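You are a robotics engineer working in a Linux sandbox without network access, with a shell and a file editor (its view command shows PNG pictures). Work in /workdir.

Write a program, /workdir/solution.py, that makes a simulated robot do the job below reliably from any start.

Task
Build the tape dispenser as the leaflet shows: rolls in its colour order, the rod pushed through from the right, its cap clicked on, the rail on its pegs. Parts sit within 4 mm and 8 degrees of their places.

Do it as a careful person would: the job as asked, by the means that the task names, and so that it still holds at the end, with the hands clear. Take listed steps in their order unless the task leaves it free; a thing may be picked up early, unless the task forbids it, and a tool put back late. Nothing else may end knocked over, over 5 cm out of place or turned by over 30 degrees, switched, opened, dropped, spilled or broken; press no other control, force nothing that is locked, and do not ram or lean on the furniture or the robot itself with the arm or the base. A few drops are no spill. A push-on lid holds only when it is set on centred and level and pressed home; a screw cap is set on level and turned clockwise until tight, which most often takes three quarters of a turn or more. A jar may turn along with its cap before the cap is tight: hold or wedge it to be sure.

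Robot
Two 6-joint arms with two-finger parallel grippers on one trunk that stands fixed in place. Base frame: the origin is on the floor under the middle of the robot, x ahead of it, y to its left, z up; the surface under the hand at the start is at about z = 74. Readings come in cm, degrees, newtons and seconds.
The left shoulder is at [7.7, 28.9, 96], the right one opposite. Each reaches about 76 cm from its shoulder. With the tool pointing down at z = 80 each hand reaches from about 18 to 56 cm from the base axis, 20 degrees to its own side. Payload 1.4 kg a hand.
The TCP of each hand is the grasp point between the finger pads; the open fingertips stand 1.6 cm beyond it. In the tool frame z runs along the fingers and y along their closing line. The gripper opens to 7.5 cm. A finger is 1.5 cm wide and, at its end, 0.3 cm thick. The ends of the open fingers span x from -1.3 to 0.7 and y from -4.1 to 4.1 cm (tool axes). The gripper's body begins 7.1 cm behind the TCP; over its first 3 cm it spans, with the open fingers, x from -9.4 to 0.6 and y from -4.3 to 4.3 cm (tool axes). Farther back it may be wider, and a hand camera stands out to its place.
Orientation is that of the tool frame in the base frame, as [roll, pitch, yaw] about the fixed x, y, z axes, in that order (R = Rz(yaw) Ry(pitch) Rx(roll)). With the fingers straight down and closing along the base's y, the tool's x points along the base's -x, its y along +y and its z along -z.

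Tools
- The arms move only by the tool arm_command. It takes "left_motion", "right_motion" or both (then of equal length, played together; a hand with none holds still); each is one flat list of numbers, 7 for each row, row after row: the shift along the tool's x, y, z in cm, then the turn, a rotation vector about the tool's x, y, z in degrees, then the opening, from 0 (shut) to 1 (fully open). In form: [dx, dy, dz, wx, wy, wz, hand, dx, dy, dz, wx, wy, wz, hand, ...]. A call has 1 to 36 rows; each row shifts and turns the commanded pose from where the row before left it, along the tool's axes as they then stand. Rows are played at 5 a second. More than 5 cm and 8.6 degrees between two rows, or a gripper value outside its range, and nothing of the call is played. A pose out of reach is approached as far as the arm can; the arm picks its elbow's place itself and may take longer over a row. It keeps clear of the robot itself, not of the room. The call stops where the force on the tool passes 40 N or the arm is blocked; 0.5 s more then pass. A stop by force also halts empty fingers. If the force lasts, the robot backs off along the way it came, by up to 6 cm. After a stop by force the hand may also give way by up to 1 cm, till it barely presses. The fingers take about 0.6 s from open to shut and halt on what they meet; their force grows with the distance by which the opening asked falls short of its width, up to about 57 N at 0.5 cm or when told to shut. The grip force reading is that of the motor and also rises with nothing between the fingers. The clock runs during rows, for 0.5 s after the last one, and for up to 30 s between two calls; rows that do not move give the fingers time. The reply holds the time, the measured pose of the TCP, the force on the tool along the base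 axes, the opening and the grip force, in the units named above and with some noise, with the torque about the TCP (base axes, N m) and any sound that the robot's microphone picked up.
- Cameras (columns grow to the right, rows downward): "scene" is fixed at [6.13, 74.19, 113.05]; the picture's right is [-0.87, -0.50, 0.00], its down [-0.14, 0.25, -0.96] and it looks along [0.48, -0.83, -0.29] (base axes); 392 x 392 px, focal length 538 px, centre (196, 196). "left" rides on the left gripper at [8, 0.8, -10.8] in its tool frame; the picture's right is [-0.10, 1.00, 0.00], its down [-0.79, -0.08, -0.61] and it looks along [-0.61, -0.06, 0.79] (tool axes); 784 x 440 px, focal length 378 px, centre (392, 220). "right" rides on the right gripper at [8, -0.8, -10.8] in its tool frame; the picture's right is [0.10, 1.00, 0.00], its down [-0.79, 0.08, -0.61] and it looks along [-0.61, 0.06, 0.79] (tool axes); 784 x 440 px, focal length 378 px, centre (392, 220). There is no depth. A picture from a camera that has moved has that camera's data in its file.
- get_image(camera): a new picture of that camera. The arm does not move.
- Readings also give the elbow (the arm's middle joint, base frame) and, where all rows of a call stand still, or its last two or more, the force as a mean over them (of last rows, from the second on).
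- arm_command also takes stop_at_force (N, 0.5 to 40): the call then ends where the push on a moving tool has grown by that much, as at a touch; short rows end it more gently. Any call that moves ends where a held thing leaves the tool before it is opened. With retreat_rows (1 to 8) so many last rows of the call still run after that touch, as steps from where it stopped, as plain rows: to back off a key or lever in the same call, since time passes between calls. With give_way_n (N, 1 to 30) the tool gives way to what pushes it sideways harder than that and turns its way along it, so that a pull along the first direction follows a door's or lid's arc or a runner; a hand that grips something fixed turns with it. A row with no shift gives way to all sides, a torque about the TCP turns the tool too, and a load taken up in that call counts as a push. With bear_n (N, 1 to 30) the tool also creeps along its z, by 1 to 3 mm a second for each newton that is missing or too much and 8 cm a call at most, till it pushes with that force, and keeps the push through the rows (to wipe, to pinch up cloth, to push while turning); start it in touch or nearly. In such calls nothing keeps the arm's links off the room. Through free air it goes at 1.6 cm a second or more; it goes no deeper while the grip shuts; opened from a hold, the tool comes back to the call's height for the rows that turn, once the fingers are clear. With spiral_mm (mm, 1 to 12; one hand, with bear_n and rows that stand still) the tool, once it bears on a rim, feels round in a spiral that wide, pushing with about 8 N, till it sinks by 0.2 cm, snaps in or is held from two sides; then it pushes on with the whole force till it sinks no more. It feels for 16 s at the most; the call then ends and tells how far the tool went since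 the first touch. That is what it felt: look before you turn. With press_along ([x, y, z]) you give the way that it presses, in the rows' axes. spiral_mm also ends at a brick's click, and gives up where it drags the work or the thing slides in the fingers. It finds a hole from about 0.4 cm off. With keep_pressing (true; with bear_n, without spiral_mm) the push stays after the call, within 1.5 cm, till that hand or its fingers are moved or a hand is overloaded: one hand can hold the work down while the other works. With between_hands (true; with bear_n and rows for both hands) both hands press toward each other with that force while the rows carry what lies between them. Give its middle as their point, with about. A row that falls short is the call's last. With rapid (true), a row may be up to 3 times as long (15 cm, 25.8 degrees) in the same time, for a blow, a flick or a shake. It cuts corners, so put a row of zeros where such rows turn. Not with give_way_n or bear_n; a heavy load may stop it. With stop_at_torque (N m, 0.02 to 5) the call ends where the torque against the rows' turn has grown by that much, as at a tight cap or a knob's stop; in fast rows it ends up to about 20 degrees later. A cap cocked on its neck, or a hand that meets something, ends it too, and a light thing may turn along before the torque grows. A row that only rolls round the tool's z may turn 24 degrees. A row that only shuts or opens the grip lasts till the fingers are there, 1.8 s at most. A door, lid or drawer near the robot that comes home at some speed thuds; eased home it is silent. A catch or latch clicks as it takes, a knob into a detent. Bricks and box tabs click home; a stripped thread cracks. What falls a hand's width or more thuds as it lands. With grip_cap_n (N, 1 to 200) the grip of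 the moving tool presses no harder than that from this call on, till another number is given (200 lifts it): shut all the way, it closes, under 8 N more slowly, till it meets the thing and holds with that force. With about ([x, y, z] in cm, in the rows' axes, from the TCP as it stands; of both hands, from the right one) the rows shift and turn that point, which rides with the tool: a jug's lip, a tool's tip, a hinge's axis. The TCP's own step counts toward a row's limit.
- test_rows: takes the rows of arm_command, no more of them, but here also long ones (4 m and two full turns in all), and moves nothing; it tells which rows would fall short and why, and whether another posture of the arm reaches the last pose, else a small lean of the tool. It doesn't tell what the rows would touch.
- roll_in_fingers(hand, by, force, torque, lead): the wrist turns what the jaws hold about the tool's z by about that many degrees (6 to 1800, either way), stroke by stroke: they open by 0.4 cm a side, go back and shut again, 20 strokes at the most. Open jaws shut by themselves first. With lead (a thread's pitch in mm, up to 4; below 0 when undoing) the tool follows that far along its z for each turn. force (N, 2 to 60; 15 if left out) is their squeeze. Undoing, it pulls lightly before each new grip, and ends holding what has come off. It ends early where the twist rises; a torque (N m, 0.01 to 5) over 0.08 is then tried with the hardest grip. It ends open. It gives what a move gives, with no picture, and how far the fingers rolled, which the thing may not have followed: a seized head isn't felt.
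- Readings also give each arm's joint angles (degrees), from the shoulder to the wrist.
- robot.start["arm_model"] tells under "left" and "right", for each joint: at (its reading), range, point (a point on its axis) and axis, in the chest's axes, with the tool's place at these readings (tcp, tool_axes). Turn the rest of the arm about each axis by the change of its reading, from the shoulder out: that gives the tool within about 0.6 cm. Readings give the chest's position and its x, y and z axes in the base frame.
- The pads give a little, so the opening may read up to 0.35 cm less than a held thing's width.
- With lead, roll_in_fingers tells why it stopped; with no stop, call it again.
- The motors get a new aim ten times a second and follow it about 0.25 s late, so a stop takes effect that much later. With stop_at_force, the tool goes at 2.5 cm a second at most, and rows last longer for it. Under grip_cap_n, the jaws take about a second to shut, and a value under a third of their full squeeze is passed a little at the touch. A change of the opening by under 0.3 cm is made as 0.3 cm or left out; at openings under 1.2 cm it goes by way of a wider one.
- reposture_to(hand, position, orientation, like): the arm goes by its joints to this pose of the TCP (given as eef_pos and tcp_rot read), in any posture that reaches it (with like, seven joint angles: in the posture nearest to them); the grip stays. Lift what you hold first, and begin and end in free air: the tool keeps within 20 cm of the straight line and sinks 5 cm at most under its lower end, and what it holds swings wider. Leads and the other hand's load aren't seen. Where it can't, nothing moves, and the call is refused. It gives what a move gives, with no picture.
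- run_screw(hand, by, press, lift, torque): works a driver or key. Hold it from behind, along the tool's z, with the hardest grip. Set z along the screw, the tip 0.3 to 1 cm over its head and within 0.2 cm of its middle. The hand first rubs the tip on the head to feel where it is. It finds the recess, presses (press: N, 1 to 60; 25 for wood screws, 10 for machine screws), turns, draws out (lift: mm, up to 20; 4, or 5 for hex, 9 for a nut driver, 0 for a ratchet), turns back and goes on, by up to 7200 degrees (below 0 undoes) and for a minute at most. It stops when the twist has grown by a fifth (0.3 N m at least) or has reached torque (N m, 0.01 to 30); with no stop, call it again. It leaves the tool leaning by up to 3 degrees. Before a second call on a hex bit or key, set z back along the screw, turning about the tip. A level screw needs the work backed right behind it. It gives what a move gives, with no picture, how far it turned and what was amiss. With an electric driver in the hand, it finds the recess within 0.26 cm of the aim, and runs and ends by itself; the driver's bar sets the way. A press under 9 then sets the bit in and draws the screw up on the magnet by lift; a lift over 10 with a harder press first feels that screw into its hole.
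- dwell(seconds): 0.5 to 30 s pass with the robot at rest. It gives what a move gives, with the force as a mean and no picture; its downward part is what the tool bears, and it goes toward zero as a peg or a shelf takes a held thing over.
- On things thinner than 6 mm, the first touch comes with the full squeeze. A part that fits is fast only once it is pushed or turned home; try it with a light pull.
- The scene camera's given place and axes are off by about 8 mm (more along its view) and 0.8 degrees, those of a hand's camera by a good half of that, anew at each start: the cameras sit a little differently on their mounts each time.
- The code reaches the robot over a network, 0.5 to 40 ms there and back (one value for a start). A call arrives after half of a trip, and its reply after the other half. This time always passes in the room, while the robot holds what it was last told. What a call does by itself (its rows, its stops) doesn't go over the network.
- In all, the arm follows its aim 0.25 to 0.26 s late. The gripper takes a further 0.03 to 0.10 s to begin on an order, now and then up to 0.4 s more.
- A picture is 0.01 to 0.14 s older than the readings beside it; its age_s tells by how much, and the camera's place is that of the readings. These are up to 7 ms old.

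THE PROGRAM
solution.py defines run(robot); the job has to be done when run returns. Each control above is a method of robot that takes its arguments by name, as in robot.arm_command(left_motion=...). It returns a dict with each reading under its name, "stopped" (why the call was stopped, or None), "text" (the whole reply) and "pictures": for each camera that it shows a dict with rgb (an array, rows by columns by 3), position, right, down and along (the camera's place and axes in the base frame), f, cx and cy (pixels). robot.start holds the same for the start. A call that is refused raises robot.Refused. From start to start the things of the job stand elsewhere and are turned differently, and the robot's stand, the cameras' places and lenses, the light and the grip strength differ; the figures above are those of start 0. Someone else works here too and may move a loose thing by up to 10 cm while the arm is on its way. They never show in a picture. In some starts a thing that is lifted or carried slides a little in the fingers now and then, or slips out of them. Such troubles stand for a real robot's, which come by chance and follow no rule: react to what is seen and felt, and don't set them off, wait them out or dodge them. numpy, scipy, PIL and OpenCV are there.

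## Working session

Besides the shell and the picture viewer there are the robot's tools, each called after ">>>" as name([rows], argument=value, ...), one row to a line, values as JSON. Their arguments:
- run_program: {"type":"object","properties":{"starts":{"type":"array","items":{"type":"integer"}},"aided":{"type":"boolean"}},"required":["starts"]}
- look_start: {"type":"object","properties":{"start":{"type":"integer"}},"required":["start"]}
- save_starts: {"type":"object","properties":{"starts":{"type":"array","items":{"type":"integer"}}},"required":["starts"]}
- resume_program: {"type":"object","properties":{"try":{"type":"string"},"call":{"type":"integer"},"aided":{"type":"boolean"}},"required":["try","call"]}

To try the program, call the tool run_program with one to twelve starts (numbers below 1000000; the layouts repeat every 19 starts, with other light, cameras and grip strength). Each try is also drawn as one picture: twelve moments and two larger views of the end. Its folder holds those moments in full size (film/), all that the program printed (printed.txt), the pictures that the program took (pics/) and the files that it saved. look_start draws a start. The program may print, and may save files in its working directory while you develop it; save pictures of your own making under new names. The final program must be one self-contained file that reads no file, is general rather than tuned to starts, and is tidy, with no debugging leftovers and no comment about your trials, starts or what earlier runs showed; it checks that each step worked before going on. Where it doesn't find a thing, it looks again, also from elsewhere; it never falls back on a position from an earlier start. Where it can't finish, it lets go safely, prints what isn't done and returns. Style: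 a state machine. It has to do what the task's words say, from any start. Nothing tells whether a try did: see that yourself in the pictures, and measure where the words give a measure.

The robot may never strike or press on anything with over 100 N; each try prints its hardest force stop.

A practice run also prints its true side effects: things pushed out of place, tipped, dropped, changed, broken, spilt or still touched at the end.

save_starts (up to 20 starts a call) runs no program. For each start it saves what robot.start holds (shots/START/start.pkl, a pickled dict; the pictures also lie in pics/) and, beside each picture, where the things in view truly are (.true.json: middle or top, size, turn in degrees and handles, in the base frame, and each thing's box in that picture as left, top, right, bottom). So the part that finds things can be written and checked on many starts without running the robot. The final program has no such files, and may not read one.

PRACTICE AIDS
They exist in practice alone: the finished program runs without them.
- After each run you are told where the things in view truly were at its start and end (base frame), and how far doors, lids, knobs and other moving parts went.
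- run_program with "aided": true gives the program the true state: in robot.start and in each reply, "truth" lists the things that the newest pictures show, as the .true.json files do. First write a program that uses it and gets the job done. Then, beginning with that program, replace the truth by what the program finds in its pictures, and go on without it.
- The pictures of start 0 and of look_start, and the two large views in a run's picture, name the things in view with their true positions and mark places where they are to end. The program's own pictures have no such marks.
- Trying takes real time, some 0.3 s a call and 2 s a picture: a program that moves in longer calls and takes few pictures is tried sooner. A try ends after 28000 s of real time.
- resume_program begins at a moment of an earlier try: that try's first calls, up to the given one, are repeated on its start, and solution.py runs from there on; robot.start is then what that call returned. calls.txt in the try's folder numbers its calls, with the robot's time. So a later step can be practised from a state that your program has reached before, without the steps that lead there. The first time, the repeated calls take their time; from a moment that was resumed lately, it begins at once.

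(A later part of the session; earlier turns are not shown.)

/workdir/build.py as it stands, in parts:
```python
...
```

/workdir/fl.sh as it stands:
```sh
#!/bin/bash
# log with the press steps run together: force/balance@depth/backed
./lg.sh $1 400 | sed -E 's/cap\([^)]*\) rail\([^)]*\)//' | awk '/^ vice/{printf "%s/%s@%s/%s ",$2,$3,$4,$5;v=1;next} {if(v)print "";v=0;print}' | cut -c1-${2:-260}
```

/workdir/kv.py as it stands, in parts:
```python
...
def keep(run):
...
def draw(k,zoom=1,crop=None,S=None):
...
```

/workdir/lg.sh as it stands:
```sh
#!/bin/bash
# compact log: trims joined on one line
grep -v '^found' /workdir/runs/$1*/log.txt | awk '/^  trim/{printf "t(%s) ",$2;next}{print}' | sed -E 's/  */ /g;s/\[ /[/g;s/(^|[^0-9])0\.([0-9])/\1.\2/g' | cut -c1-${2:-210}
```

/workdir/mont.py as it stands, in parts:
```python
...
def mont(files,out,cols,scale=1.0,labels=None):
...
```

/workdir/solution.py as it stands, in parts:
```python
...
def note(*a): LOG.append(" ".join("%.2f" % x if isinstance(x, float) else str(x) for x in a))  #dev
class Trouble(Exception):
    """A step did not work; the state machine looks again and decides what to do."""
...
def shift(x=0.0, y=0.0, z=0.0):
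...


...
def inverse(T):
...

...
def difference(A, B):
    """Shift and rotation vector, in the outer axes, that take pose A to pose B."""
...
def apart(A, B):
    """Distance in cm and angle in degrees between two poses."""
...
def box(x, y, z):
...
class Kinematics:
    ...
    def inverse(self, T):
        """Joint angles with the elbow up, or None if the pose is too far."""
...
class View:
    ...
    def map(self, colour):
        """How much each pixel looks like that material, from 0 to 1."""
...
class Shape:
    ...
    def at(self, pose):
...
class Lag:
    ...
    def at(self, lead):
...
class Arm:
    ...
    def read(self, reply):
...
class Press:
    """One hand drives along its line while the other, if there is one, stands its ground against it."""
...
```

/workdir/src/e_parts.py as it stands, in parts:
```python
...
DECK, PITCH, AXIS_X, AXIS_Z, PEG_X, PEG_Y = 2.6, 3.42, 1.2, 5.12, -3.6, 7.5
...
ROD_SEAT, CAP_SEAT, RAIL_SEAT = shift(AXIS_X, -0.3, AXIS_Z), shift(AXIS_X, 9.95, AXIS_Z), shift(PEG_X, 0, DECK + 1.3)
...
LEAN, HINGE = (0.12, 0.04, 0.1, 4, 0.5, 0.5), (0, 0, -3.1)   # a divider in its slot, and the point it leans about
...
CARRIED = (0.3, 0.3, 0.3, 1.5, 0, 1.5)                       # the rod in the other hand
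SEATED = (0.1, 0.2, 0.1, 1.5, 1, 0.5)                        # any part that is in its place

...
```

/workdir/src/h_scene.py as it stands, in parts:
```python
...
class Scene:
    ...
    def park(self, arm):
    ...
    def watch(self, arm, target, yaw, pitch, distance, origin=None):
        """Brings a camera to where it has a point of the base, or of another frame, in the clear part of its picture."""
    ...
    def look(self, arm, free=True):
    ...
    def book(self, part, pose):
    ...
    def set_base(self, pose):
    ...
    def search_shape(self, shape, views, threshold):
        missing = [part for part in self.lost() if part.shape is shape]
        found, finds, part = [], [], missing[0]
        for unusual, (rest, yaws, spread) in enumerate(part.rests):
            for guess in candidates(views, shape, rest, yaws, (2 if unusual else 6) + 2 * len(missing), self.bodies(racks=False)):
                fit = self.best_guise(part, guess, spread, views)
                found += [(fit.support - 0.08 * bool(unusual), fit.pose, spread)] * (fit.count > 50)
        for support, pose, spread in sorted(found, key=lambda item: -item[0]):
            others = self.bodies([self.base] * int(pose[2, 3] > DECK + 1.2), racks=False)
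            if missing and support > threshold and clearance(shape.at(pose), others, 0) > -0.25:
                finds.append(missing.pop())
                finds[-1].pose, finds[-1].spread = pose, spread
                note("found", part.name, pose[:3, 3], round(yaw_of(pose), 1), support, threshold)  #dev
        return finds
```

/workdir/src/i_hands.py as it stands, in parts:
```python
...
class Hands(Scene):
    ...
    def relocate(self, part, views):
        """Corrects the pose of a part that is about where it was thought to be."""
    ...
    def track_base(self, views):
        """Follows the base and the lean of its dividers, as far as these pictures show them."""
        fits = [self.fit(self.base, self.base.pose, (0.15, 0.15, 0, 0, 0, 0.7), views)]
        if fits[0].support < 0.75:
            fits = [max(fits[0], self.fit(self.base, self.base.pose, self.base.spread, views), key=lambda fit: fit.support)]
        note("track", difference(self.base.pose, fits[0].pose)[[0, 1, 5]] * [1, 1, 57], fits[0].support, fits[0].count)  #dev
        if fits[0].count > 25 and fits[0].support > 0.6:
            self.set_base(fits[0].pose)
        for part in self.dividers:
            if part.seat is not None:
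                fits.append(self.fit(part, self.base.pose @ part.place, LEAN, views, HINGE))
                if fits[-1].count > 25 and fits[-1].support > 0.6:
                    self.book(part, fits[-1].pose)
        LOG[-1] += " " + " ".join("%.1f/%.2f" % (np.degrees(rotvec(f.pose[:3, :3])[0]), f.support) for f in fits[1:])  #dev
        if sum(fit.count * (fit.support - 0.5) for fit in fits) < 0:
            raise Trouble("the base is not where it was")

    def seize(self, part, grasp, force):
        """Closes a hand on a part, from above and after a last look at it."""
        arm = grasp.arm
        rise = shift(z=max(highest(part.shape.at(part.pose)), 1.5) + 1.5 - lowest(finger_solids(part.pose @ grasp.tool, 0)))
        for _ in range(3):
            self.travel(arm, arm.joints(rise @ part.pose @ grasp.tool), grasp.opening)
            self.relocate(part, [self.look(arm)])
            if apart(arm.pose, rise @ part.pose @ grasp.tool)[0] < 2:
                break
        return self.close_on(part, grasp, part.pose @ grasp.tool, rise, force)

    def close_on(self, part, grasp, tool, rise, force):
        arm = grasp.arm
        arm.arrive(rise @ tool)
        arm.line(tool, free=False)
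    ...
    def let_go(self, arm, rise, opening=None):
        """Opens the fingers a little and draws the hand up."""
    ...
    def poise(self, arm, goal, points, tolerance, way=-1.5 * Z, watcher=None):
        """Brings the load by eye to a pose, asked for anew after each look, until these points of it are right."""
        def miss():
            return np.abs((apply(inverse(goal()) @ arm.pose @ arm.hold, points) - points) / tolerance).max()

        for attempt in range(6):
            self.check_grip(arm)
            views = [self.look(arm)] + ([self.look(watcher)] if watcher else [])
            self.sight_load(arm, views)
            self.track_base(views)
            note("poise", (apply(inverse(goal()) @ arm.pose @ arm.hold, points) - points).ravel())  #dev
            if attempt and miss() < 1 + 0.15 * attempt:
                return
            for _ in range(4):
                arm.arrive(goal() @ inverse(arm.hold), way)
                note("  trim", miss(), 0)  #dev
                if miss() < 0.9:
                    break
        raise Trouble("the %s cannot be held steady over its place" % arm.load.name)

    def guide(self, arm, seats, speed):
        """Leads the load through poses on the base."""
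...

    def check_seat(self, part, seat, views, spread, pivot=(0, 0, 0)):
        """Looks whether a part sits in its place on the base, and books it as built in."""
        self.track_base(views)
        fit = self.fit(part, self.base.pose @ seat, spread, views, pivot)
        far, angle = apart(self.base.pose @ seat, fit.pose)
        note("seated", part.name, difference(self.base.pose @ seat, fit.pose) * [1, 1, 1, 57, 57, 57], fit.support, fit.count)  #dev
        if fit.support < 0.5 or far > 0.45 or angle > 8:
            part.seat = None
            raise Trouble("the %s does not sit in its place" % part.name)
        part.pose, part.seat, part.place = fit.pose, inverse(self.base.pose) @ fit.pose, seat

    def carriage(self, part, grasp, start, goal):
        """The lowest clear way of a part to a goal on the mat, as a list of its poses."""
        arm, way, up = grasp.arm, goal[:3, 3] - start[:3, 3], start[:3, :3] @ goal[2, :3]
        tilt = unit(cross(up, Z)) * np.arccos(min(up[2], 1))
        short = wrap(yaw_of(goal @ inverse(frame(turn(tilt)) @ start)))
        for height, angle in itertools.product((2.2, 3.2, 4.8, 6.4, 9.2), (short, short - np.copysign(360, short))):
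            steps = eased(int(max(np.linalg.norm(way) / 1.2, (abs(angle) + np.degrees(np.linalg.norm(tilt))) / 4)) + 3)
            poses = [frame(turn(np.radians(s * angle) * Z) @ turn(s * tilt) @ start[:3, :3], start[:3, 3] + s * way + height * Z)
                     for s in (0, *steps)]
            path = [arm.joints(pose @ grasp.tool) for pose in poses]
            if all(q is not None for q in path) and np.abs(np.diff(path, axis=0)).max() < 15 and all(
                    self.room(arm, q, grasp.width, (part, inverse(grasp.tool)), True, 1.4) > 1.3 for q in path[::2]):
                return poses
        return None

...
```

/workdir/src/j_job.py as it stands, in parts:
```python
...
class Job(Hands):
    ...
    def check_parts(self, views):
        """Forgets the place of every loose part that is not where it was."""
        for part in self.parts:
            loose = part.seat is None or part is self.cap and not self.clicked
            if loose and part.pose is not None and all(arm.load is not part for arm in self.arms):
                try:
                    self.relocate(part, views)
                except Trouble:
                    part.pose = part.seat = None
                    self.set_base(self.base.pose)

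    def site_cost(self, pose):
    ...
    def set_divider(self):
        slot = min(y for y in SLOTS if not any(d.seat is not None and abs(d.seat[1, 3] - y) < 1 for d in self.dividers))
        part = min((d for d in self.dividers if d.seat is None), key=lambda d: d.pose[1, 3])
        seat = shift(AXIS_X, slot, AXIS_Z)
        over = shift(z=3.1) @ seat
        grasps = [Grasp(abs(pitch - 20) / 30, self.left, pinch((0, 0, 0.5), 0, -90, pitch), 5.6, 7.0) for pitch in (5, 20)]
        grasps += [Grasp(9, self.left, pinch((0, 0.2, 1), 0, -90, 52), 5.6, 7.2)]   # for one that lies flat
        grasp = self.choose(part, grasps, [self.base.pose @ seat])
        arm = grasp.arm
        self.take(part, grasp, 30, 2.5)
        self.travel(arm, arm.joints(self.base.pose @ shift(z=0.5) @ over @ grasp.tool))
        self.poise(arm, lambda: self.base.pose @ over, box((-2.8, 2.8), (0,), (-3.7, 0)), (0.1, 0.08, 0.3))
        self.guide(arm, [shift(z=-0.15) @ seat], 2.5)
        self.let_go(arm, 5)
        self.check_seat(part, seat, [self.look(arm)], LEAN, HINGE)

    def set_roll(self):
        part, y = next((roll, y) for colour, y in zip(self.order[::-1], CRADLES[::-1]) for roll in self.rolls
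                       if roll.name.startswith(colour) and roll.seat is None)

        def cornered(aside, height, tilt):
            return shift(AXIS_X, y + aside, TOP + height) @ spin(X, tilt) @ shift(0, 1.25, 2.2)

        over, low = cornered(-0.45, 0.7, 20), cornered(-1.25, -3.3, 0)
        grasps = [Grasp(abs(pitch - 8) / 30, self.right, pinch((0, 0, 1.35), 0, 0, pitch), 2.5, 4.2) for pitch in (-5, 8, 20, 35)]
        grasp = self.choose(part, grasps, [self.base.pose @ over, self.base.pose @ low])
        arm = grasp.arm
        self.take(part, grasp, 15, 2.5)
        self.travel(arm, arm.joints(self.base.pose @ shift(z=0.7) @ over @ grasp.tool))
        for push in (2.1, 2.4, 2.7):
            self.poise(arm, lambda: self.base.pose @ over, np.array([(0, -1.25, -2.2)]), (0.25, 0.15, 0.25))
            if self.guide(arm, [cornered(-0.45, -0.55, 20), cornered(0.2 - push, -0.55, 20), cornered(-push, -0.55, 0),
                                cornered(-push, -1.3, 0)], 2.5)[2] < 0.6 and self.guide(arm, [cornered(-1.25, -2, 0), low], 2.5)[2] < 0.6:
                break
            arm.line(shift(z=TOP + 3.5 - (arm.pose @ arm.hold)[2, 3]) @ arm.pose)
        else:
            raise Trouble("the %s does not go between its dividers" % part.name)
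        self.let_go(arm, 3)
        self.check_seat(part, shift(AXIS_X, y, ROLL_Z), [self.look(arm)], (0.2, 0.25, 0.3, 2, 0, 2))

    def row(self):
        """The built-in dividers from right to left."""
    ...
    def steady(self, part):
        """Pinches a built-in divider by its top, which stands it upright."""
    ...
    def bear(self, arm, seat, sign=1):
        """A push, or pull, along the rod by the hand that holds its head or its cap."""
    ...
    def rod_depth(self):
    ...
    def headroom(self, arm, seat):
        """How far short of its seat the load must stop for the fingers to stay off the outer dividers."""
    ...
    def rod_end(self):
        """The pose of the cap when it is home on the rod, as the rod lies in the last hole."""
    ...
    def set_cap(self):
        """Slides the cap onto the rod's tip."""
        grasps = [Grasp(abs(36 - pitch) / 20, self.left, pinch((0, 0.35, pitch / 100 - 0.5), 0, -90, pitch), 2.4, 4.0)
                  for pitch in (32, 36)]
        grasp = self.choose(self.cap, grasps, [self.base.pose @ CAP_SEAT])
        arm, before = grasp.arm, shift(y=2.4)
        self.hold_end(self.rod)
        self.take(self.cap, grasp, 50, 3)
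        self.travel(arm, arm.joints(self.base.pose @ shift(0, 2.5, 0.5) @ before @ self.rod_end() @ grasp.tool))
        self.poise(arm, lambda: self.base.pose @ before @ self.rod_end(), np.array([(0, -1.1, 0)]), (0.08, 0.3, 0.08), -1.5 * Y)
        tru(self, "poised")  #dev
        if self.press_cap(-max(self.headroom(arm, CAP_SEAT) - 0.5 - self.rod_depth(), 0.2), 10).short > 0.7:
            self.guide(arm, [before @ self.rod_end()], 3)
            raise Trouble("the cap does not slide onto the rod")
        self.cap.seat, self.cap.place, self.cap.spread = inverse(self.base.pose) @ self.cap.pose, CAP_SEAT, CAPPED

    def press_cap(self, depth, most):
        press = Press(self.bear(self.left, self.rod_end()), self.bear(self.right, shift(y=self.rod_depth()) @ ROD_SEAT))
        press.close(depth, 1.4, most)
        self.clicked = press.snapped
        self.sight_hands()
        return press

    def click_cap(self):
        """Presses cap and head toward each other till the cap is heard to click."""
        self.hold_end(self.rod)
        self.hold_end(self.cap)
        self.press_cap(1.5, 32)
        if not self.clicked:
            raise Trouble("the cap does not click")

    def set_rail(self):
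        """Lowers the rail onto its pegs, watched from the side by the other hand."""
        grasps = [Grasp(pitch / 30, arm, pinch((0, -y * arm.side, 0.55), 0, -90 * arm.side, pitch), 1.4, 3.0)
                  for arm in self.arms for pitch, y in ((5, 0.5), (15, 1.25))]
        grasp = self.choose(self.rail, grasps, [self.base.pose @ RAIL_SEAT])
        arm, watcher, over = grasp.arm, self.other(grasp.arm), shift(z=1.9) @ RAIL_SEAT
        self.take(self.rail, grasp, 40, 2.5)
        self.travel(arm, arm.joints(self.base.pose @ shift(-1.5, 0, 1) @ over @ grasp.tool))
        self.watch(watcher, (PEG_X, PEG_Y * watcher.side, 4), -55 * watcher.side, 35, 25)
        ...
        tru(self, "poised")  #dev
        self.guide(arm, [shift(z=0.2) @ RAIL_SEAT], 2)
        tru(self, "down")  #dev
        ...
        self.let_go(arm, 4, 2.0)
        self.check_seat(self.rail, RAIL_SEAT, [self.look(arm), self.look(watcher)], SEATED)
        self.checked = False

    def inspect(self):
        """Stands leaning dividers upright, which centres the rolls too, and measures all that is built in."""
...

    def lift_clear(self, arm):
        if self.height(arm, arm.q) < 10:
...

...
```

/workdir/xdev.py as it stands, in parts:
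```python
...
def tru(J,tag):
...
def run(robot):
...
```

```bash
cd /workdir && ./lg.sh 057_start44 150 | grep -n -E '^(track|seated|==|guided|TROUBLE|relocate base)' | sed -n 28,110p | cut -c1-120
```

```text
122:== set_divider call 136 t 327.20
131:track [.09 .04 -.26] 1.00 72 .0/.00
135:track [.02 -.01 -.18] 1.00 80 .0/.00
139:track [-.01 .01 .07] 1.00 77 .0/.00
143:track [0. -.01 .02] 1.00 74 .0/.00
145:guided [.06 .1 .25 -.07 -.15 .32] None
147:track [-.01 -.04 -.06] 1.00 50 3.6/1.00
148:seated divider [-.06 .06 .03 -.84 .25 -.11] .89 142
149:== set_divider call 160 t 374.00
158:track [.03 .07 -.24] 1.00 78 .0/.00 .0/.00
162:track [-.01 -.01 .01] 1.00 84 .0/.00 4.7/1.00
164:guided [-.03 -0. .2 .2 .03 -.07] None
166:track [0. -.07 .02] .97 72 -1.3/1.00 3.6/1.00
167:seated divider [-.04 .2 .04 -3.08 .61 -.19] .89 141
168:== set_divider call 179 t 417.80
177:track [0. .05 .12] 1.00 85 .0/.00 3.7/1.00 .0/.00
181:track [0. -.01 -.06] 1.00 83 .0/.00 3.4/1.00 .0/.00
183:guided [-.04 .04 .24 -.09 .14 .04] None
185:track [-0. -.07 -.02] 1.00 80 -1.1/1.00 2.7/1.00 -1.0/.94
186:seated divider [-.03 .09 .05 -.96 .37 -.08] .87 142
187:== set_divider call 197 t 459.30
196:track [.01 .04 .04] .99 82 -.3/1.00 3.1/1.00 .0/.00 .0/.00
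200:track [-.01 -.01 -.02] 1.00 83 -1.1/1.00 -.2/1.00 -3.4/.00 .0/.00
204:track [0. 0. .02] .99 84 -.6/1.00 .3/1.00 -3.9/.00 .0/.00
208:track [0. -.01 .01] 1.00 85 -.5/1.00 .1/1.00 .0/.00 .0/.00
210:guided [.02 .05 .23 -.04 .07 .04] None
212:track [-.01 -.03 -.03] .99 88 -1.6/1.00 2.8/1.00 -4.4/1.00 -3.7/1.00
213:seated divider [-.05 .04 -0. -.36 .25 -.15] .87 142
214:== set_divider call 224 t 517.60
223:track [-.04 .05 -.42] .99 90 -1.3/1.00 .0/.00 .5/1.00 -3.0/1.00 .0/.00
227:track [-.02 .01 -.11] 1.00 86 .3/.97 .0/.00 .4/1.00 -2.4/1.00 .6/1.00
229:guided [-.03 .05 .23 .32 .22 .21] None
231:track [.07 .09 .44] .99 123 -.4/.98 .6/.90 3.9/1.00 .0/1.00 -3.2/1.00
232:seated divider [-.02 .14 .05 -2.51 .37 -.07] .90 142
233:== set_roll call 243 t 561.70
242:track [-.06 -.16 .1 ] .80 46 -3.6/1.00 -.7/.93 -.8/1.00 4.6/.97 -.5/.97 -.7/.95
246:track [.04 .15 -.07] .99 78 -3.2/.99 -.1/.97 -.1/.99 5.4/.99 -.2/.97 -.2/.96
248:guided [-.31 .07 -.11 .03 .33 .03] None
249:guided [-.14 .05 .13 .25 -.02 .16] None
251:track [.02 .04 .04] .96 81 -2.9/1.00 -.1/.95 .0/.95 5.5/.98 .1/1.00 .0/1.00
252:seated purple roll [-.08 .18 .11 -1.07 .09 .09] .98 56
253:== set_roll call 263 t 601.00
262:track [-.03 -.05 -.01] .97 31 -2.8/1.00 -.2/.88 -.0/.94 5.3/.90 .1/.93 -.2/.94
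266:track [.01 -0. .01] .91 70 -2.9/1.00 -.1/.89 -.1/.99 5.4/.90 .1/.95 -.0/.99
268:guided [-.04 .13 .14 .25 -.09 -.12] None
269:guided [.06 .1 .11 .09 -.3 .05] None
271:track [.02 .07 -.05] .97 70 -2.7/.96 5.5/.98 .1/.95 5.4/.79 .2/1.00 .1/.99
272:seated blue roll [-.06 .12 .07 -.51 .04 -.15] .98 56
273:== set_roll call 281 t 633.80
282:track [-.02 -.07 -.06] 1.00 24 -2.7/.95 5.5/.92 .3/.96 5.8/.83 .2/.89 .3/1.00
286:track [-0. -.07 .06] .99 78 -3.0/.98 5.4/.92 -.1/.96 5.4/.81 -.1/.89 -.1/.95
288:guided [.07 .19 .08 .26 -.33 .1 ] None
289:guided [-.04 .11 .04 .14 -.05 .08] None
291:track [.01 .06 -.04] .95 74 -2.9/.95 5.4/.89 .3/1.00 5.5/.92 5.5/1.00 -3.9/.96
292:seated green roll [-.09 .13 .11 -.51 .05 .01] 1.00 89
293:== set_roll call 298 t 663.00
302:track [-.05 -.09 .03] 1.00 15 -2.8/.90 5.3/.84 .7/.89 5.3/.94 5.4/.92 -3.9/.77
306:track [-.05 -.09 0. ] 1.00 15 -2.8/.76 5.2/.80 .6/.90 1.8/.73 5.5/.95 -3.9/.77
308:guided [-.04 .18 .2 .6 -.44 .23] None
309:guided [-.05 .15 .14 .16 .08 -.06] None
311:track [-.03 -.06 -.27] .80 25 -3.0/.94 5.4/.92 -1.2/1.00 5.3/.96 5.7/.68 5.5/.95
312:seated yellow roll [-.09 .14 .08 .06 -.01 .02] 1.00 78
313:== set_roll call 315 t 697.90
322:track [-.01 .16 .11] .00 0 -2.6/.98 5.2/1.00 -.9/.91 5.6/1.00 5.4/.66 5.4/.96
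326:track [-.03 -.09 .03] 1.00 10 -2.7/.94 1.4/.57 -1.0/.93 5.1/.00 5.7/.70 5.3/.91
330:track [-.03 -.1 .02] 1.00 10 -2.7/.92 5.4/.87 -.9/.90 5.4/1.00 5.7/.63 5.4/.95
332:guided [-.06 .16 .06 .55 -.05 -.1 ] None
333:guided [-.04 .04 .2 .2 -.15 .14] None
335:track [.06 .01 .29] .79 39 -.1/1.00 -3.6/.77 -3.2/.97 -4.0/.87 -.4/.71 -2.0/.95
336:seated pink roll [-.45 .15 -.04 -.54 .06 .92] .98 44
337:TROUBLE set_roll the pink roll does not sit in its place
338:== recover call 334 t 733.80
339:== survey call 334 t 733.80
350:relocate base [-.32 .03 0. 0. 0. 1.08] .98 925
363:relocate base [0. 0. 0. 0. 0. .08] .94 1591
367:TROUBLE survey the pink roll is not to be seen
368:== recover call 375 t 826.20
369:== survey call 375 t 826.20
380:relocate base [-0. -.01 0. 0. 0. -.08] .96 852
392:relocate base [0. .01 0. 0. 0. .04] .95 1581
396:TROUBLE survey the pink roll is not to be seen
397:== recover call 415 t 913.80
398:== survey call 415 t 913.80
```

```bash
cd /workdir && cat kv.py ld.py t49.py; cat src/g_find.py
```

```text
from dbg import *
import sys,glob
class R: start=pickle.load(open('/workdir/shots/0/start.pkl','rb'))
def keep(run):
    d=glob.glob('/workdir/runs/%s*'%run)[0];return pickle.load(open(d+'/keep.pkl','rb'))
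def kview(k):
    v=View(dict(rgb=cv2.imdecode(k['jpg'],1),f=k['f'],cx=392,cy=220,right=[1,0,0],down=[0,1,0],along=[0,0,1],position=[0,0,0]))
    v.stand(k['tool'],inverse(k['tool'])@k['pose'],k['width']);v.fixed=k['fixed'];return v
def scene(k):
    S=Scene(R)
    for p,T in zip(S.parts,k['parts']): p.pose=T
    return S
def draw(k,zoom=1,crop=None,S=None):
    v=kview(k);S=S or scene(k)
    im=cv2.resize(v.raw.astype(np.uint8),None,fx=zoom,fy=zoom,interpolation=cv2.INTER_CUBIC)
    for p in S.parts:
        if p.pose is None: continue
        pts,n,o=p.shape.edges(v,p.pose,S.bodies([p]))
        for q in v.project(apply(p.pose,pts))[::2 if zoom<2 else 1]: cv2.circle(im,(int(round((q[0]*zoom-.5)*16)),int(round((q[1]*zoom-.5)*16))),12,(0,255,0),-1,cv2.LINE_AA,4)
    if crop: im=im[int(crop[1]*zoom):int(crop[3]*zoom),int(crop[0]*zoom):int(crop[2]*zoom)]
    return Image.fromarray(im)
if __name__=='__main__':
    K=keep(sys.argv[1]);raw='raw' in sys.argv;idx=[int(a) for a in sys.argv[4:] if a!='raw']
    mont([Image.fromarray(kview(K[i]).raw.astype(np.uint8)) if raw else draw(K[i]) for i in idx],'/workdir/v/a.png',int(sys.argv[2]),float(sys.argv[3]),idx)
from dbg import *
import core,glob
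core.checkpoint=core.tru=lambda *a:None
def load(run,n=None):
    C=pickle.load(open(glob.glob('/workdir/runs/%s*'%run)[0]+'/ck.pkl','rb'))
    c=C[-1] if n is None else [c for c in C if c['n']==n][-1]
    class P: start=c['start']
    J=Job(P);J.__dict__.update(c['job'])
    for a,d in zip(J.arms,c['arms']):
        a.cal.__dict__.update(d['cal']);a.lag.__dict__.update(d['lag']);a.__dict__.update(d['f'])
        a.load=None if d['load'] is None else J.parts[d['load']];a.grasp=d['grasp'] and Grasp(**d['grasp'])._replace(arm=a)
    for p,d in zip(J.parts,c['parts']): p.pose,p.spread,p.seat,p.place=(*d,None)[:4]
    J.racks=[(Solid(p),T) for p,T in c['racks']]
    return J
import sys,time,re
from ld import *
from kv import kview,keep
for run in sys.argv[1:]:
    d=glob.glob('/workdir/runs/%s*'%run)[0];L=open(d+'/log.txt').read().split('\n')
    C=pickle.load(open(d+'/ck.pkl','rb'));K=keep(run)
    idx=[]
    for l in L:
        if l.startswith('look'): idx.append(int(l.split()[1]))
        if l.startswith('found'): break
    c=[c for c in C if c['state'] not in('get_bearings','survey')][0]
    J=load(run,c['n']);old=[p.pose for p in J.parts]
    for p in J.parts: p.pose=None
    J.racks=[]
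    views=[kview(K[i]) for i in idx if K[i]['fixed']]
    core.LOG.clear();t=time.time();J.search(views,0.6)
    out=[]
    for p in J.parts:
        if p.pose is None: out.append(p.name+' LOST');continue
        dd=min(apart(p.pose,o)[0] for q,o in zip(J.parts,old) if q.name==p.name and o is not None)
        if dd>0.15: out.append('%s %.2f'%(p.name,dd))
    sup=[(l.split()[1],l.split()[-2],l.split()[-1]) for l in core.LOG if l.startswith('found') and float(l.split()[-2])<0.8]
    print(run,len(views),'%.0fs'%(time.time()-t),out,sup)
# ---------------------------------------------------------------- finding things

CELL = 0.5
PRINTED_HUES = {"pink": 67, "yellow": 329, "green": 266, "blue": 183, "purple": 106}


def occupancy(views, points, colour):
    """For each point: it has that colour in the pictures that see it, and none shows the mat behind it."""
    total, count, empty = np.zeros((3, len(points)), np.float32)
    for view in views:
        uv, eye = view.project(points), view.pose[:3, 3]
        seen = sample(view.clear(), uv) * ((points - eye) @ view.pose[:3, 2] > 3)
        behind = eye + (points - eye) * eye[2] / np.maximum(eye[2] - points[:, 2:], 0.1)
        like_table = (colour == "wood") & (np.abs(behind[:, :2]) > BOARD).any(1)
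        total += seen * sample(view.map(colour), uv) * (1 - 0.4 * like_table)
        empty = np.maximum(empty, seen * sample(view.map("mat"), uv))
        count += seen
    return total / np.maximum(count, 1) * (1 - empty)


def template(shape, rest):
    """Weighted probes (point, colour, weight) inside and round a shape that lies in a resting pose."""
    probes = []
    for solid, colour in zip(shape.solids, shape.colours):
        points = apply(rest, solid.points)
        low, high = points.min(0), points.max(0)
        xs, ys, zs = (np.linspace(a, b, 2 * int(np.clip((b - a) / 0.7, 1, max(2, min((b - a) / 1.5, 7)))) + 1)[1::2] for a, b in zip(low, high))
        inside = box(xs, ys, zs)
        inside[:, :2] += (inside[:, :2] - (low + high)[:2] / 2) * 0.1
        zs = zs[len(zs) // 2:]
        around = np.vstack([box((low[0] - 1, high[0] + 1), ys, zs), box(xs, (low[1] - 1, high[1] + 1), zs)])
        probes += [(p, colour, 1 / len(inside)) for p in inside] + [(p, colour, -0.8 / len(around)) for p in around]
    return probes


def candidates(views, shape, rest, yaws, count, taken):
    """The likeliest poses of a shape that rests somewhere on the board, best first."""
    xs, ys = (np.arange(-half + CELL, half, CELL) for half in BOARD)
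    plane, layers, pad = box(xs, ys, (0,)), {}, 30
    probes = template(shape, rest)
    for point, colour, _ in probes:
        key = colour, round(point[2] / CELL)
        if key not in layers:
            layers[key] = np.pad(occupancy(views, plane + key[1] * CELL * Z, colour).reshape(len(xs), len(ys)), pad)
    scores = np.zeros((len(yaws), len(xs), len(ys)), np.float32)
    for score, yaw in zip(scores, yaws):
        cells = np.rint(apply(spin(Z, yaw), [p for p, _, _ in probes]) / CELL).astype(int)
        for (i, j, k), (_, colour, weight) in zip(cells + [pad, pad, 0], probes):
            score += weight / len(shape.colours) * layers[colour, k][i:i + len(xs), j:j + len(ys)]
    best, found = scores.max(0), []
    for points in (apply(pose, solid.points) for solid, pose in taken):
        if points[:, 2].max() > rest[2, 3] + 0.2:
            cv2.fillConvexPoly(best, cv2.convexHull(np.rint((points[:, 1::-1] - (ys[0], xs[0])) / CELL).astype(np.int32)), 0)
    while len(found) < count and best.max() > 0.15:
        i, j = np.unravel_index(best.argmax(), best.shape)
        found.append(flat(xs[i], ys[j], yaws[scores[:, i, j].argmax()]) @ rest)
        best[max(i - 3, 0):i + 4, max(j - 3, 0):j + 4] = 0
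    return found


def leaflet_order(view):
    """The rolls' colours, left to right, as the leaflet's plan shows them between the rod's red ends; None if unclear."""
    red = cv2.morphologyEx((view.map("red") * view.clear() > 0.5).astype(np.uint8), cv2.MORPH_OPEN, square(3))
    _, _, stats, centres = cv2.connectedComponentsWithStats(red)
    shades, readings = np.dstack([view.warm, view.tint]), []
    for left, right in itertools.permutations(centres[1:][np.argsort(-stats[1:, 4])[:20]] + 0.5, 2):
        along = right - left
        across, middles = along[::-1] * [1, -1], (left + right) / 2 - CRADLES[:, None] / 19.9 * along
        rightward = view.pose[:3, :2] @ along
        if -rightward[1] < max(50, 0.8 * np.linalg.norm(along)):
            continue
        paper = np.median(sample(shades, np.vstack([middles + k * across for k in (-0.4, -0.3, 0.3, 0.4)])), axis=0)
        warm, tint = (np.mean([sample(shades, middles + k * across) for k in (-0.05, 0, 0.05)], axis=0) - paper).T
        if np.hypot(warm, tint).min() > 0.15:
            hues = np.degrees(np.arctan2(tint, warm))
            readings += [(np.abs(wrap(hues - [PRINTED_HUES[colour] for colour in order])).max(), order)
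                         for order in itertools.permutations(ROLL_COLOURS)]
    error, order = min(readings, default=(180, None))
    note("leaflet", error, order)  #dev
    return order if error < 25 else None
```

```bash
cd /workdir && ./lg.sh 057_start44 150 | sed -n 318,350p | grep look; python3 kv.py 057_start44 2 1 82 83
```

```text
look 80 right True [-.1 0. -.09] 715.40
t(1.16) t(.62) look 81 right True [-.05 .02 .1 ] 720.10
t(.22) look 82 right True [-.06 -.01 -.07] 722.70
look 83 right True [0. -.15 -.11] 733.80
look 84 left True [-.04 .02 .07] 744.00
look 85 left True [-.06 -.02 .07] 748.60
look 86 left True [.02 -.02 -.07] 753.30
look 87 left True [0. -.01 -.08] 757.80
look 88 left True [.05 .06 -.05] 763.20
look 89 right True [-.07 .03 -.14] 771.10
look 90 right True [-.08 .03 -.02] 775.60
look 91 right True [.09 .14 .17] 780.20
look 92 right True [.03 .11 .05] 784.70
look 93 right True [.11 .1 .01] 790.00
```

View /workdir/v/a.png

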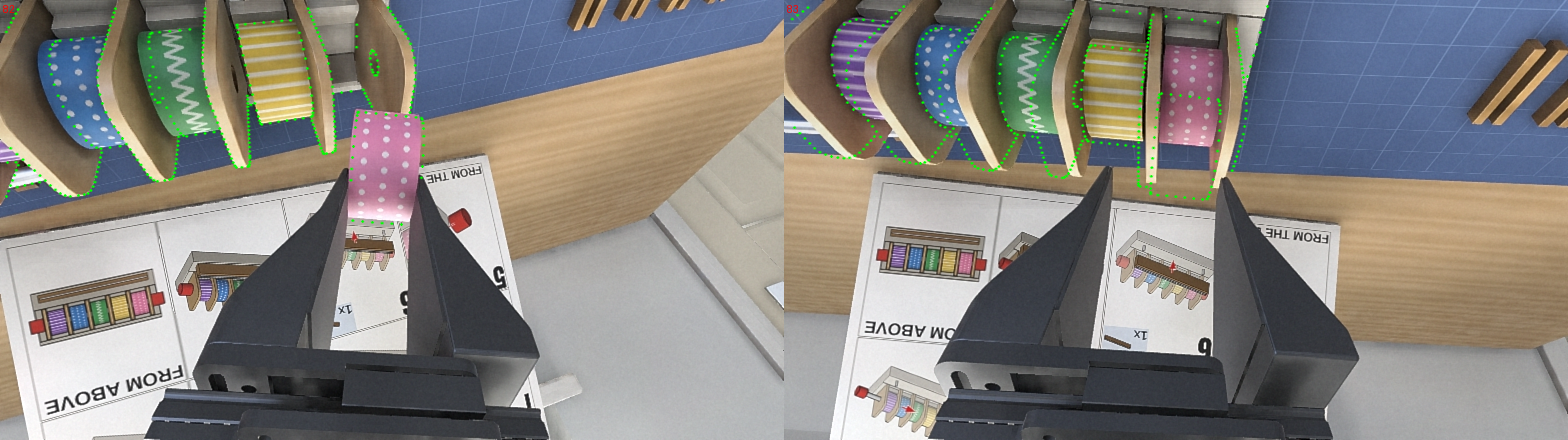

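```bash
cd /workdir && ./lg.sh 057_start44 150 | grep -n -B14 -A2 -m1 'TROUBLE'; echo; ./fl.sh 057_start42 300 | grep -B16 -A1 -m1 'TROUBLE set_cap'; echo; ./fl.sh 057_start53 300 | grep -B12 -A1 -m1 'TROUBLE set_cap'
```

```text
44-track [.01 -.02 .02] 1.00 74 
45-poise [-0. .19 .08 -.01 .18 .08 -0. .2 .09 -.01 .19 .09]
46-t(1.62) t(2.82) t(1.89) t(3.26) look 18 left True [.08 .12 .01] 166.50
47-hold [-0. -0. -.01 .19 -.05 .1 ] .96 147 [.02 .05 .02 .37 .27 .44]
48-track [-.01 -0. .05] 1.00 71 
49-poise [.09 -.12 .18 .1 -.12 .18 .09 -.12 .17 .1 -.12 .17]
50-t(.50) look 19 left True [.03 .03 .01] 168.90
51-hold [0. -.02 -.02 .7 -.03 -.21] .95 147 [.02 .05 .02 .39 .27 .47]
52-track [-0. -0. -.02] .99 70 
53-poise [-.07 -.03 -.03 -.06 -.07 -.03 -.07 -.04 -.04 -.06 -.08 -.04]
54-guided [-.19 -.15 1.34 -.21 -.23 -.17] None
55-look 20 left True [-.03 .06 -.07] 175.00
56-track [.03 -.02 -.25] .74 46 
57-seated divider [-.13 -.23 .01 4.03 -.39 .01] .11 139
58:TROUBLE set_divider the divider does not sit in its place
59-== recover call 73 t 175.00
60-== survey call 73 t 175.00

look 97 left True [-.16 -.15 .06] 825.00
hold [-.02 -.09 .09 -.18 .01 -.13] .86 50 [.04 .17 .19 3.43 0. 1.32]
track [-.02 -.37 .16] .82 51 -1.2/.06 .5/.62 -2.4/.00 1.3/1.00 .5/.46 -.8/1.00
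poise [-.27 2.7 .42]
t(.87) look 98 left True [-.09 -0. .04] 827.60
hold [0. -.01 0. -.11 .01 -.03] .86 50 [.04 .18 .19 3.39 0. 1.32]
track [-.01 -.07 -.09] .77 64 -1.5/.00 -3.0/.00 .5/.79 -2.8/1.00 .2/.31 .9/.94
poise [.06 .24 -0. ]
.0/-.4@-2.04/.27 .0/-.4@-1.70/.01 .6/-.3@-1.56/-.12 1.7/.0@-1.52/-.16 2.9/.3@-1.46/-.18 4.1/.7@-1.36/-.23 5.2/1.0@-1.35/-.23 6.5/1.4@-1.35/-.26 7.9/1.9@-1.34/-.28 9.2/2.4@-1.31/-.30 10.4/2.9@-1.30/-.31 
pressed 10 steps 10.4 N short 1.42 False
7.0/2.2@-1.40/-.16 3.5/1.1@-1.47/-.09 .0/.2@-1.54/-.14 
look 99 left True [-.08 0. .01] 844.00
look 100 right True [-.01 -.28 -.03] 844.00
track [0. .06 .02] .82 169 1.0/.85 1.0/.95 .9/.75 .2/.93 -4.1/.82 -.8/1.00
rod at [.12 -.7 -.12 -.21 -.08 -.1 ]
guided [.14 .19 .12 .29 -.61 -.02] None
TROUBLE set_cap the cap does not slide onto the rod
== recover call 470 t 845.40

t(1.02) t(1.26) t(1.02) t(.45) look 101 left True [0. .08 .03] 907.20
hold [0. .02 0. -.2 .02 .07] .83 52 [.04 .18 .19 3.17 0. 1.2 ]
track [-.02 -.04 -.11] .99 67 .0/1.00 .6/.79 -1.6/1.00 -.8/.00 -1.8/.95 .1/.53
poise [0. .16 -.06]
.0/-.3@-2.14/.18 .4/-.3@-1.93/-.01 1.3/-.2@-1.87/-.04 2.5/-.1@-1.85/-.05 3.8/-.1@-1.82/-.04 5.1/.0@-1.81/-.06 6.4/.1@-1.79/-.05 7.7/.2@-1.77/-.05 8.9/.3@-1.76/-.06 10.3/.4@-1.75/-.06 
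pressed 9 steps 10.3 N short 1.61 False
6.9/.3@-1.73/-.05 3.4/.2@-1.69/-.02 .0/.0@-1.70/-.02 
look 102 left True [-.03 -.12 .03] 922.50
look 103 right True [-0. -.32 0. ] 922.50
track [0. .07 .03] .89 165 -.1/.89 .0/1.00 -.5/.53 -.8/.00 -1.6/.84 -2.2/.72
rod at [-.06 -.49 -.23 -.35 .45 -.28]
guided [.1 .07 -.02 .35 -.02 .17] None
TROUBLE set_cap the cap does not slide onto the rod
== recover call 507 t 924.10
```

```bash
cd /workdir && cat > t60.py <<'EOF'
import sys
from kv import *
K=keep(sys.argv[1])
ims=[draw(K[int(i)],2,(150,0,640,260)) for i in sys.argv[2:]]
mont(ims,'/workdir/v/a.png',2,0.8,sys.argv[2:])
EOF
python3 t60.py 057_start56 150 151 148 149
```

```text
(no output)
```

View /workdir/v/a.png

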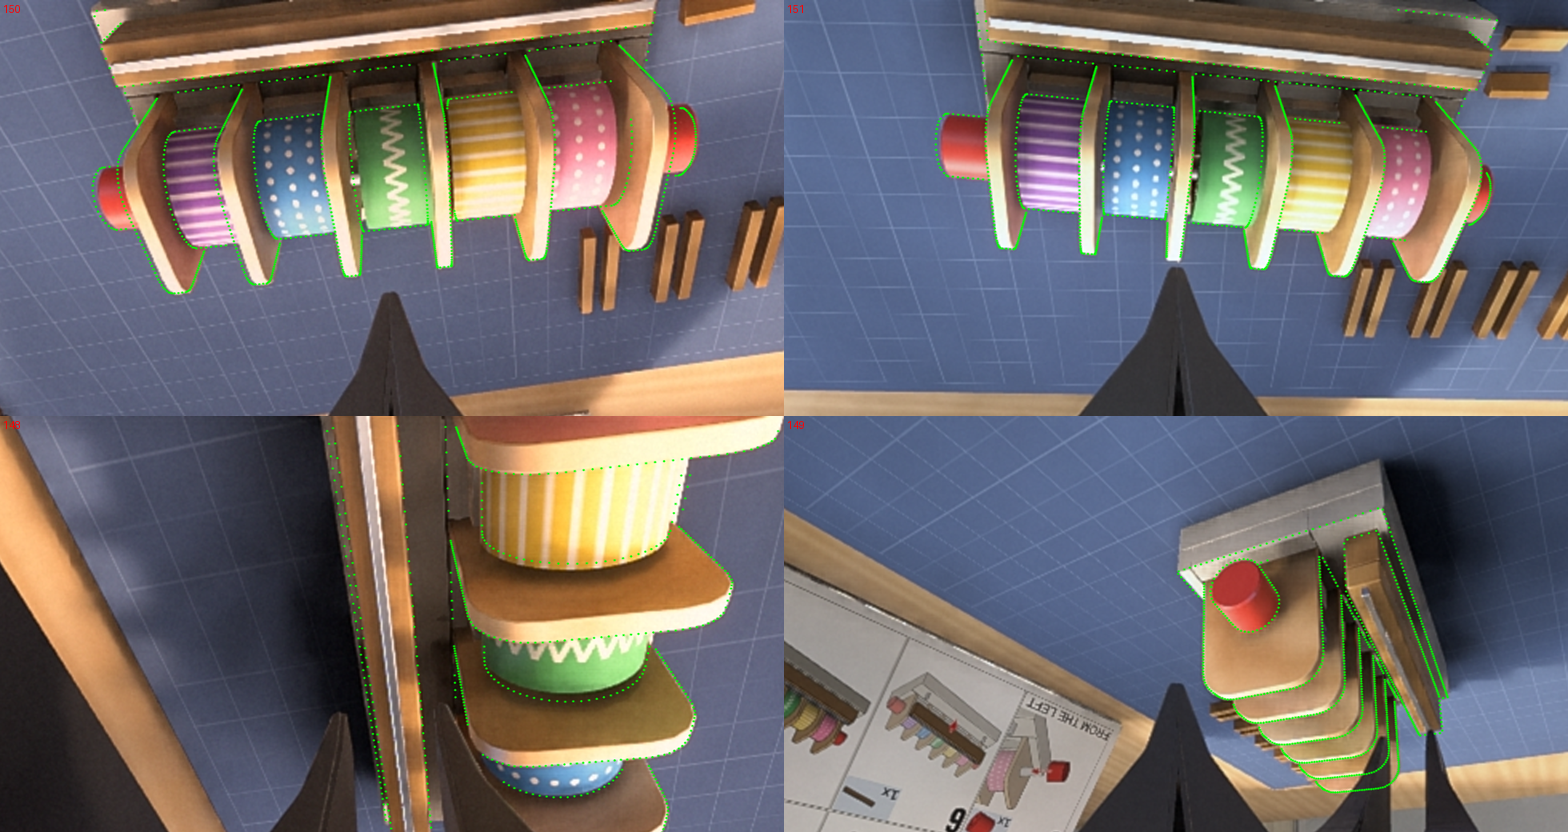

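```bash
cd /workdir && cat > ed1.py <<'EOF'
def sub(f,a,b):
    s=open('src/'+f).read();assert s.count(a)==1,(f,a,s.count(a));open('src/'+f,'w').write(s.replace(a,b))
J='j_job.py';H='i_hands.py'
sub(J,'''        """Forgets the place of every loose part that is not where it was."""
        for part in self.parts:
            loose = part.seat is None or part is self.cap and not self.clicked
            if loose and part.pose is not None and all(arm.load is not part for arm in self.arms):
                try:
                    self.relocate(part, views)
                except Trouble:
                    part.pose = part.seat = None
                    self.set_base(self.base.pose)
''','''        """Forgets every loose part that is not where it was, or where it was last meant to sit."""
        for part in self.parts:
            loose = part.seat is None or part is self.cap and not self.clicked
            if loose and all(arm.load is not part for arm in self.arms):
                try:
                    if part.seat is None and part.place is not None and self.base.pose is not None:
                        self.check_seat(part, part.place, views)
                    elif part.pose is not None:
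                        self.relocate(part, views)
                except Trouble:
                    part.pose = part.seat = part.place = None
                    self.set_base(self.base.pose)
''')
sub(J,'''        self.poise(arm, lambda: self.base.pose @ over, box((-2.8, 2.8), (0,), (-3.7, 0)), (0.1, 0.08, 0.3))
        self.guide(arm, [shift(z=-0.15) @ seat], 2.5)
        self.let_go(arm, 5)
        self.check_seat(part, seat, [self.look(arm)], LEAN, HINGE)
''','''        for _ in range(3):
            self.poise(arm, lambda: self.base.pose @ over, box((-2.8, 2.8), (0,), (-3.7, 0)), (0.1, 0.08, 0.3))
            if self.guide(arm, [shift(z=-0.15) @ seat], 2.5)[2] < 0.7:
                break
            self.guide(arm, [over], 3)
        else:
            raise Trouble("the divider does not go into its slot")
        self.let_go(arm, 5)
        self.check_seat(part, seat, [self.look(arm)])
''')
sub(J,"[self.look(arm)], (0.2, 0.25, 0.3, 2, 0, 2))","[self.look(arm)])")
sub(J,"[self.look(arm), self.look(watcher)], SEATED)","[self.look(arm), self.look(watcher)])")
sub(J,'''        self.poise(arm, lambda: self.base.pose @ before @ self.rod_end(), np.array([(0, -1.1, 0)]), (0.08, 0.3, 0.08), -1.5 * Y)
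        tru(self, "poised")  #dev
        if self.press_cap(-max(self.headroom(arm, CAP_SEAT) - 0.5 - self.rod_depth(), 0.2), 10).short > 0.7:
            self.guide(arm, [before @ self.rod_end()], 3)
            raise Trouble("the cap does not slide onto the rod")
''','''        for aside in (shift(x, 0, z) for x, z in ((0, 0.1), (0, 0.35), (0, -0.2), (0.3, 0.1), (-0.3, 0.1))):
            self.poise(arm, lambda: self.base.pose @ before @ aside @ self.rod_end(), np.array([(0, -1.1, 0)]), (0.08, 0.3, 0.08), -1.5 * Y)
            tru(self, "poised")  #dev
            depth = -max(self.headroom(arm, CAP_SEAT) - 0.5 - self.rod_depth(), 0.2)
            if self.press_cap(aside @ self.rod_end(), depth, 10).short < 0.7:
                break
            self.guide(arm, [before @ self.rod_end()], 3)
        else:
            raise Trouble("the cap does not slide onto the rod")
''')
sub(J,'''    def press_cap(self, depth, most):
        press = Press(self.bear(self.left, self.rod_end()),''','''    def press_cap(self, seat, depth, most):
        press = Press(self.bear(self.left, seat),''')
sub(J,"self.press_cap(1.5, 32)","self.press_cap(self.rod_end(), 1.5, 32)")
s=open('src/'+J).read()
a=s.index('    def inspect(self):');b=s.index('    def lift_clear')
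s=s[:a]+'''    def misplaced(self, arm):
        """Measures from above all that is built in, and tells which parts are not seen to sit in their places."""
        self.watch(arm, (AXIS_X, 0, AXIS_Z), 0, 5, 25)
        views, parts = [self.look(arm)], set()
        self.track_base(views)
        tru(self, "inspect")  #dev
        for part in self.parts:
            if part.seat is not None:
                fit = self.fit_seat(part, views)
                far, angle = apart(self.base.pose @ part.place, fit.pose)
                note("final", part.name, difference(self.base.pose @ part.place, fit.pose) * [1, 1, 1, 57, 57, 57], fit.support, fit.count)  #dev
                if fit.support > 0.5 and part in self.rolls:
                    self.book(part, fit.pose)
                if fit.support < 0.5 or far > 0.4 or angle > 8:
                    parts.add(part)
        return parts

    def askew(self, divider):
        """Whether a divider leans, or has let a roll stray toward it."""
        gap = min(abs(roll.seat[1, 3] - divider.place[1, 3]) for roll in self.rolls)
        return apart(divider.seat, divider.place)[1] > 2.5 or gap < PITCH / 2 - 0.3

    def inspect(self):
        """Stands leaning dividers upright, which centres the rolls too; what one camera doubts, the other looks at."""
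        for arm in self.arms:
            if arm.load:
                self.let_go(arm, 4)
        self.park(self.right)
        untouched, doubtful = self.row(), self.misplaced(self.left)
        while any(map(self.askew, untouched)):
            divider = next(filter(self.askew, untouched))
            untouched.remove(divider)
            self.steady(divider)
            self.let_go(self.left, 2.8)
            doubtful = self.misplaced(self.left)
        self.park(self.left)
        if doubtful:
            doubtful &= self.misplaced(self.right)
            self.park(self.right)
        self.faults = ["the %s is not seen to sit in its place" % part.name for part in self.parts if part in doubtful]
        self.checked = True

'''+s[b:]
open('src/'+J,'w').write(s)
s=open('src/'+H).read()
a=s.index('    def check_seat(');b=s.index('    def carriage')
s=s[:a]+'''    def fit_seat(self, part, views):
        spread, pivot = (LEAN, HINGE) if part in self.dividers else (CRADLED if part in self.rolls else SEATED, (0, 0, 0))
        return self.fit(part, self.base.pose @ part.place, spread, views, pivot)

    def check_seat(self, part, place, views):
        """Looks whether a part sits in its place on the base, and books it as built in."""
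        part.place = place
        self.track_base(views)
        fit = self.fit_seat(part, views)
        far, angle = apart(self.base.pose @ place, fit.pose)
        note("seated", part.name, difference(self.base.pose @ place, fit.pose) * [1, 1, 1, 57, 57, 57], fit.support, fit.count)  #dev
        if fit.support < 0.5 or far > (0.6 if part in self.rolls else 0.45) or angle > 8:
            raise Trouble("the %s does not sit in its place" % part.name)
        part.pose, part.seat = fit.pose, inverse(self.base.pose) @ fit.pose

'''+s[b:]
open('src/'+H,'w').write(s)
sub(H,"fits.append(self.fit(part, self.base.pose @ part.place, LEAN, views, HINGE))","fits.append(self.fit_seat(part, views))")
sub(H,"miss() < 1 + 0.15 * attempt:","miss() < 1.1 + 0.05 * attempt ** 2:")
sub('e_parts.py',"SEATED = (0.1, 0.2, 0.1, 1.5, 1, 0.5)                        # any part that is in its place",
 "CRADLED = (0.15, 0.25, 0.15, 2, 0, 2)                        # a roll between its dividers\nSEATED = (0.1, 0.2, 0.1, 1.5, 1, 0.5)                        # any other part that is in its place")
EOF
python3 ed1.py && python3 build.py xdev.py && python3 -c "import ast;ast.parse(open('solution.py').read())" && cat xstop.py xs.py; grep -n "place" src/i_hands.py src/j_job.py src/h_scene.py | grep -v '"""' | cut -c1-150
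```

```text
def experiment(J,state):
    state=state if hasattr(J,state) else J.next_state()
    try:
        while state and state!=globals().get('STOP'):
            checkpoint(J,state)
            state=getattr(J,state)() or J.next_state()
    except Trouble as t: note('TROUBLE',state,t);print(state,t)
SEED=1
src/i_hands.py:39:        grasps = [grasp._replace(cost=grasp.cost + sum(self.effort(grasp, goal) for goal in goals)) for grasp in grasps]
src/i_hands.py:77:        return [grasp._replace(tool=spin(X, -90) @ grasp.tool) for pitch in (0, -15, 15)
src/i_hands.py:195:        raise Trouble("the %s cannot be held steady over its place" % arm.load.name)
src/i_hands.py:207:        return self.fit(part, self.base.pose @ part.place, spread, views, pivot)
src/i_hands.py:209:    def check_seat(self, part, place, views):
src/i_hands.py:211:        part.place = place
src/i_hands.py:214:        far, angle = apart(self.base.pose @ place, fit.pose)
src/i_hands.py:215:        note("seated", part.name, difference(self.base.pose @ place, fit.pose) * [1, 1, 1, 57, 57, 57], fit.support, fit.count)  #d
src/i_hands.py:217:            raise Trouble("the %s does not sit in its place" % part.name)
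src/i_hands.py:250:        part, grasp = arm.load, arm.grasp._replace(tool=inverse(arm.hold))
src/j_job.py:3:# Stations of the left hand, mirrored for the right: distance from the robot, place along the board, yaw and pitch.
src/j_job.py:79:                    if part.seat is None and part.place is not None and self.base.pose is not None:
src/j_job.py:80:                        self.check_seat(part, part.place, views)
src/j_job.py:84:                    part.pose = part.seat = part.place = None
src/j_job.py:95:    def place_base(self):
src/j_job.py:160:        return sorted(self.dividers, key=lambda part: part.place[1, 3])
src/j_job.py:191:        self.rod.seat, self.rod.place, self.rod.spread = inverse(self.base.pose) @ self.rod.pose, ROD_SEAT, THREADED
src/j_job.py:200:            self.travel(arm, arm.joints(rise @ self.base.pose @ part.place @ grasp.tool), grasp.opening)
src/j_job.py:202:            self.close_on(part, grasp, self.base.pose @ part.place @ grasp.tool, rise, 200)
src/j_job.py:276:        if arm.load is part and self.headroom(arm, part.place) < 0.45:
src/j_job.py:305:        self.cap.seat, self.cap.place, self.cap.spread = inverse(self.base.pose) @ self.cap.pose, CAP_SEAT, CAPPED
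src/j_job.py:347:    def misplaced(self, arm):
src/j_job.py:356:                far, angle = apart(self.base.pose @ part.place, fit.pose)
src/j_job.py:357:                note("final", part.name, difference(self.base.pose @ part.place, fit.pose) * [1, 1, 1, 57, 57, 57], fit.support, fit.
src/j_job.py:366:        gap = min(abs(roll.seat[1, 3] - divider.place[1, 3]) for roll in self.rolls)
src/j_job.py:367:        return apart(divider.seat, divider.place)[1] > 2.5 or gap < PITCH / 2 - 0.3
src/j_job.py:375:        untouched, doubtful = self.row(), self.misplaced(self.left)
src/j_job.py:381:            doubtful = self.misplaced(self.left)
src/j_job.py:384:            doubtful &= self.misplaced(self.right)
src/j_job.py:386:        self.faults = ["the %s is not seen to sit in its place" % part.name for part in self.parts if part in doubtful]
src/j_job.py:429:            return "place_base"
```

```bash
cd /workdir && python3 - <<'EOF'
f='src/h_scene.py';s=open(f).read()
a="finds[-1].pose, finds[-1].spread = pose, spread"
assert a in s
open(f,'w').write(s.replace(a,"finds[-1].pose, finds[-1].spread, finds[-1].place = pose, spread, None"))
EOF
cat > xf.py <<'EOF'
def experiment(J,state):
    orig=J.check_seat; n=[0]
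    def cs(part,place,views):
        n[0]+=1
        if n[0]==1: part.place=place; raise Trouble('forced')
        return orig(part,place,views)
    J.check_seat=cs; J.run(state)
EOF
python3 build.py xdev.py xf.py 057_start44:315
```

```text
set_roll 697.9
```

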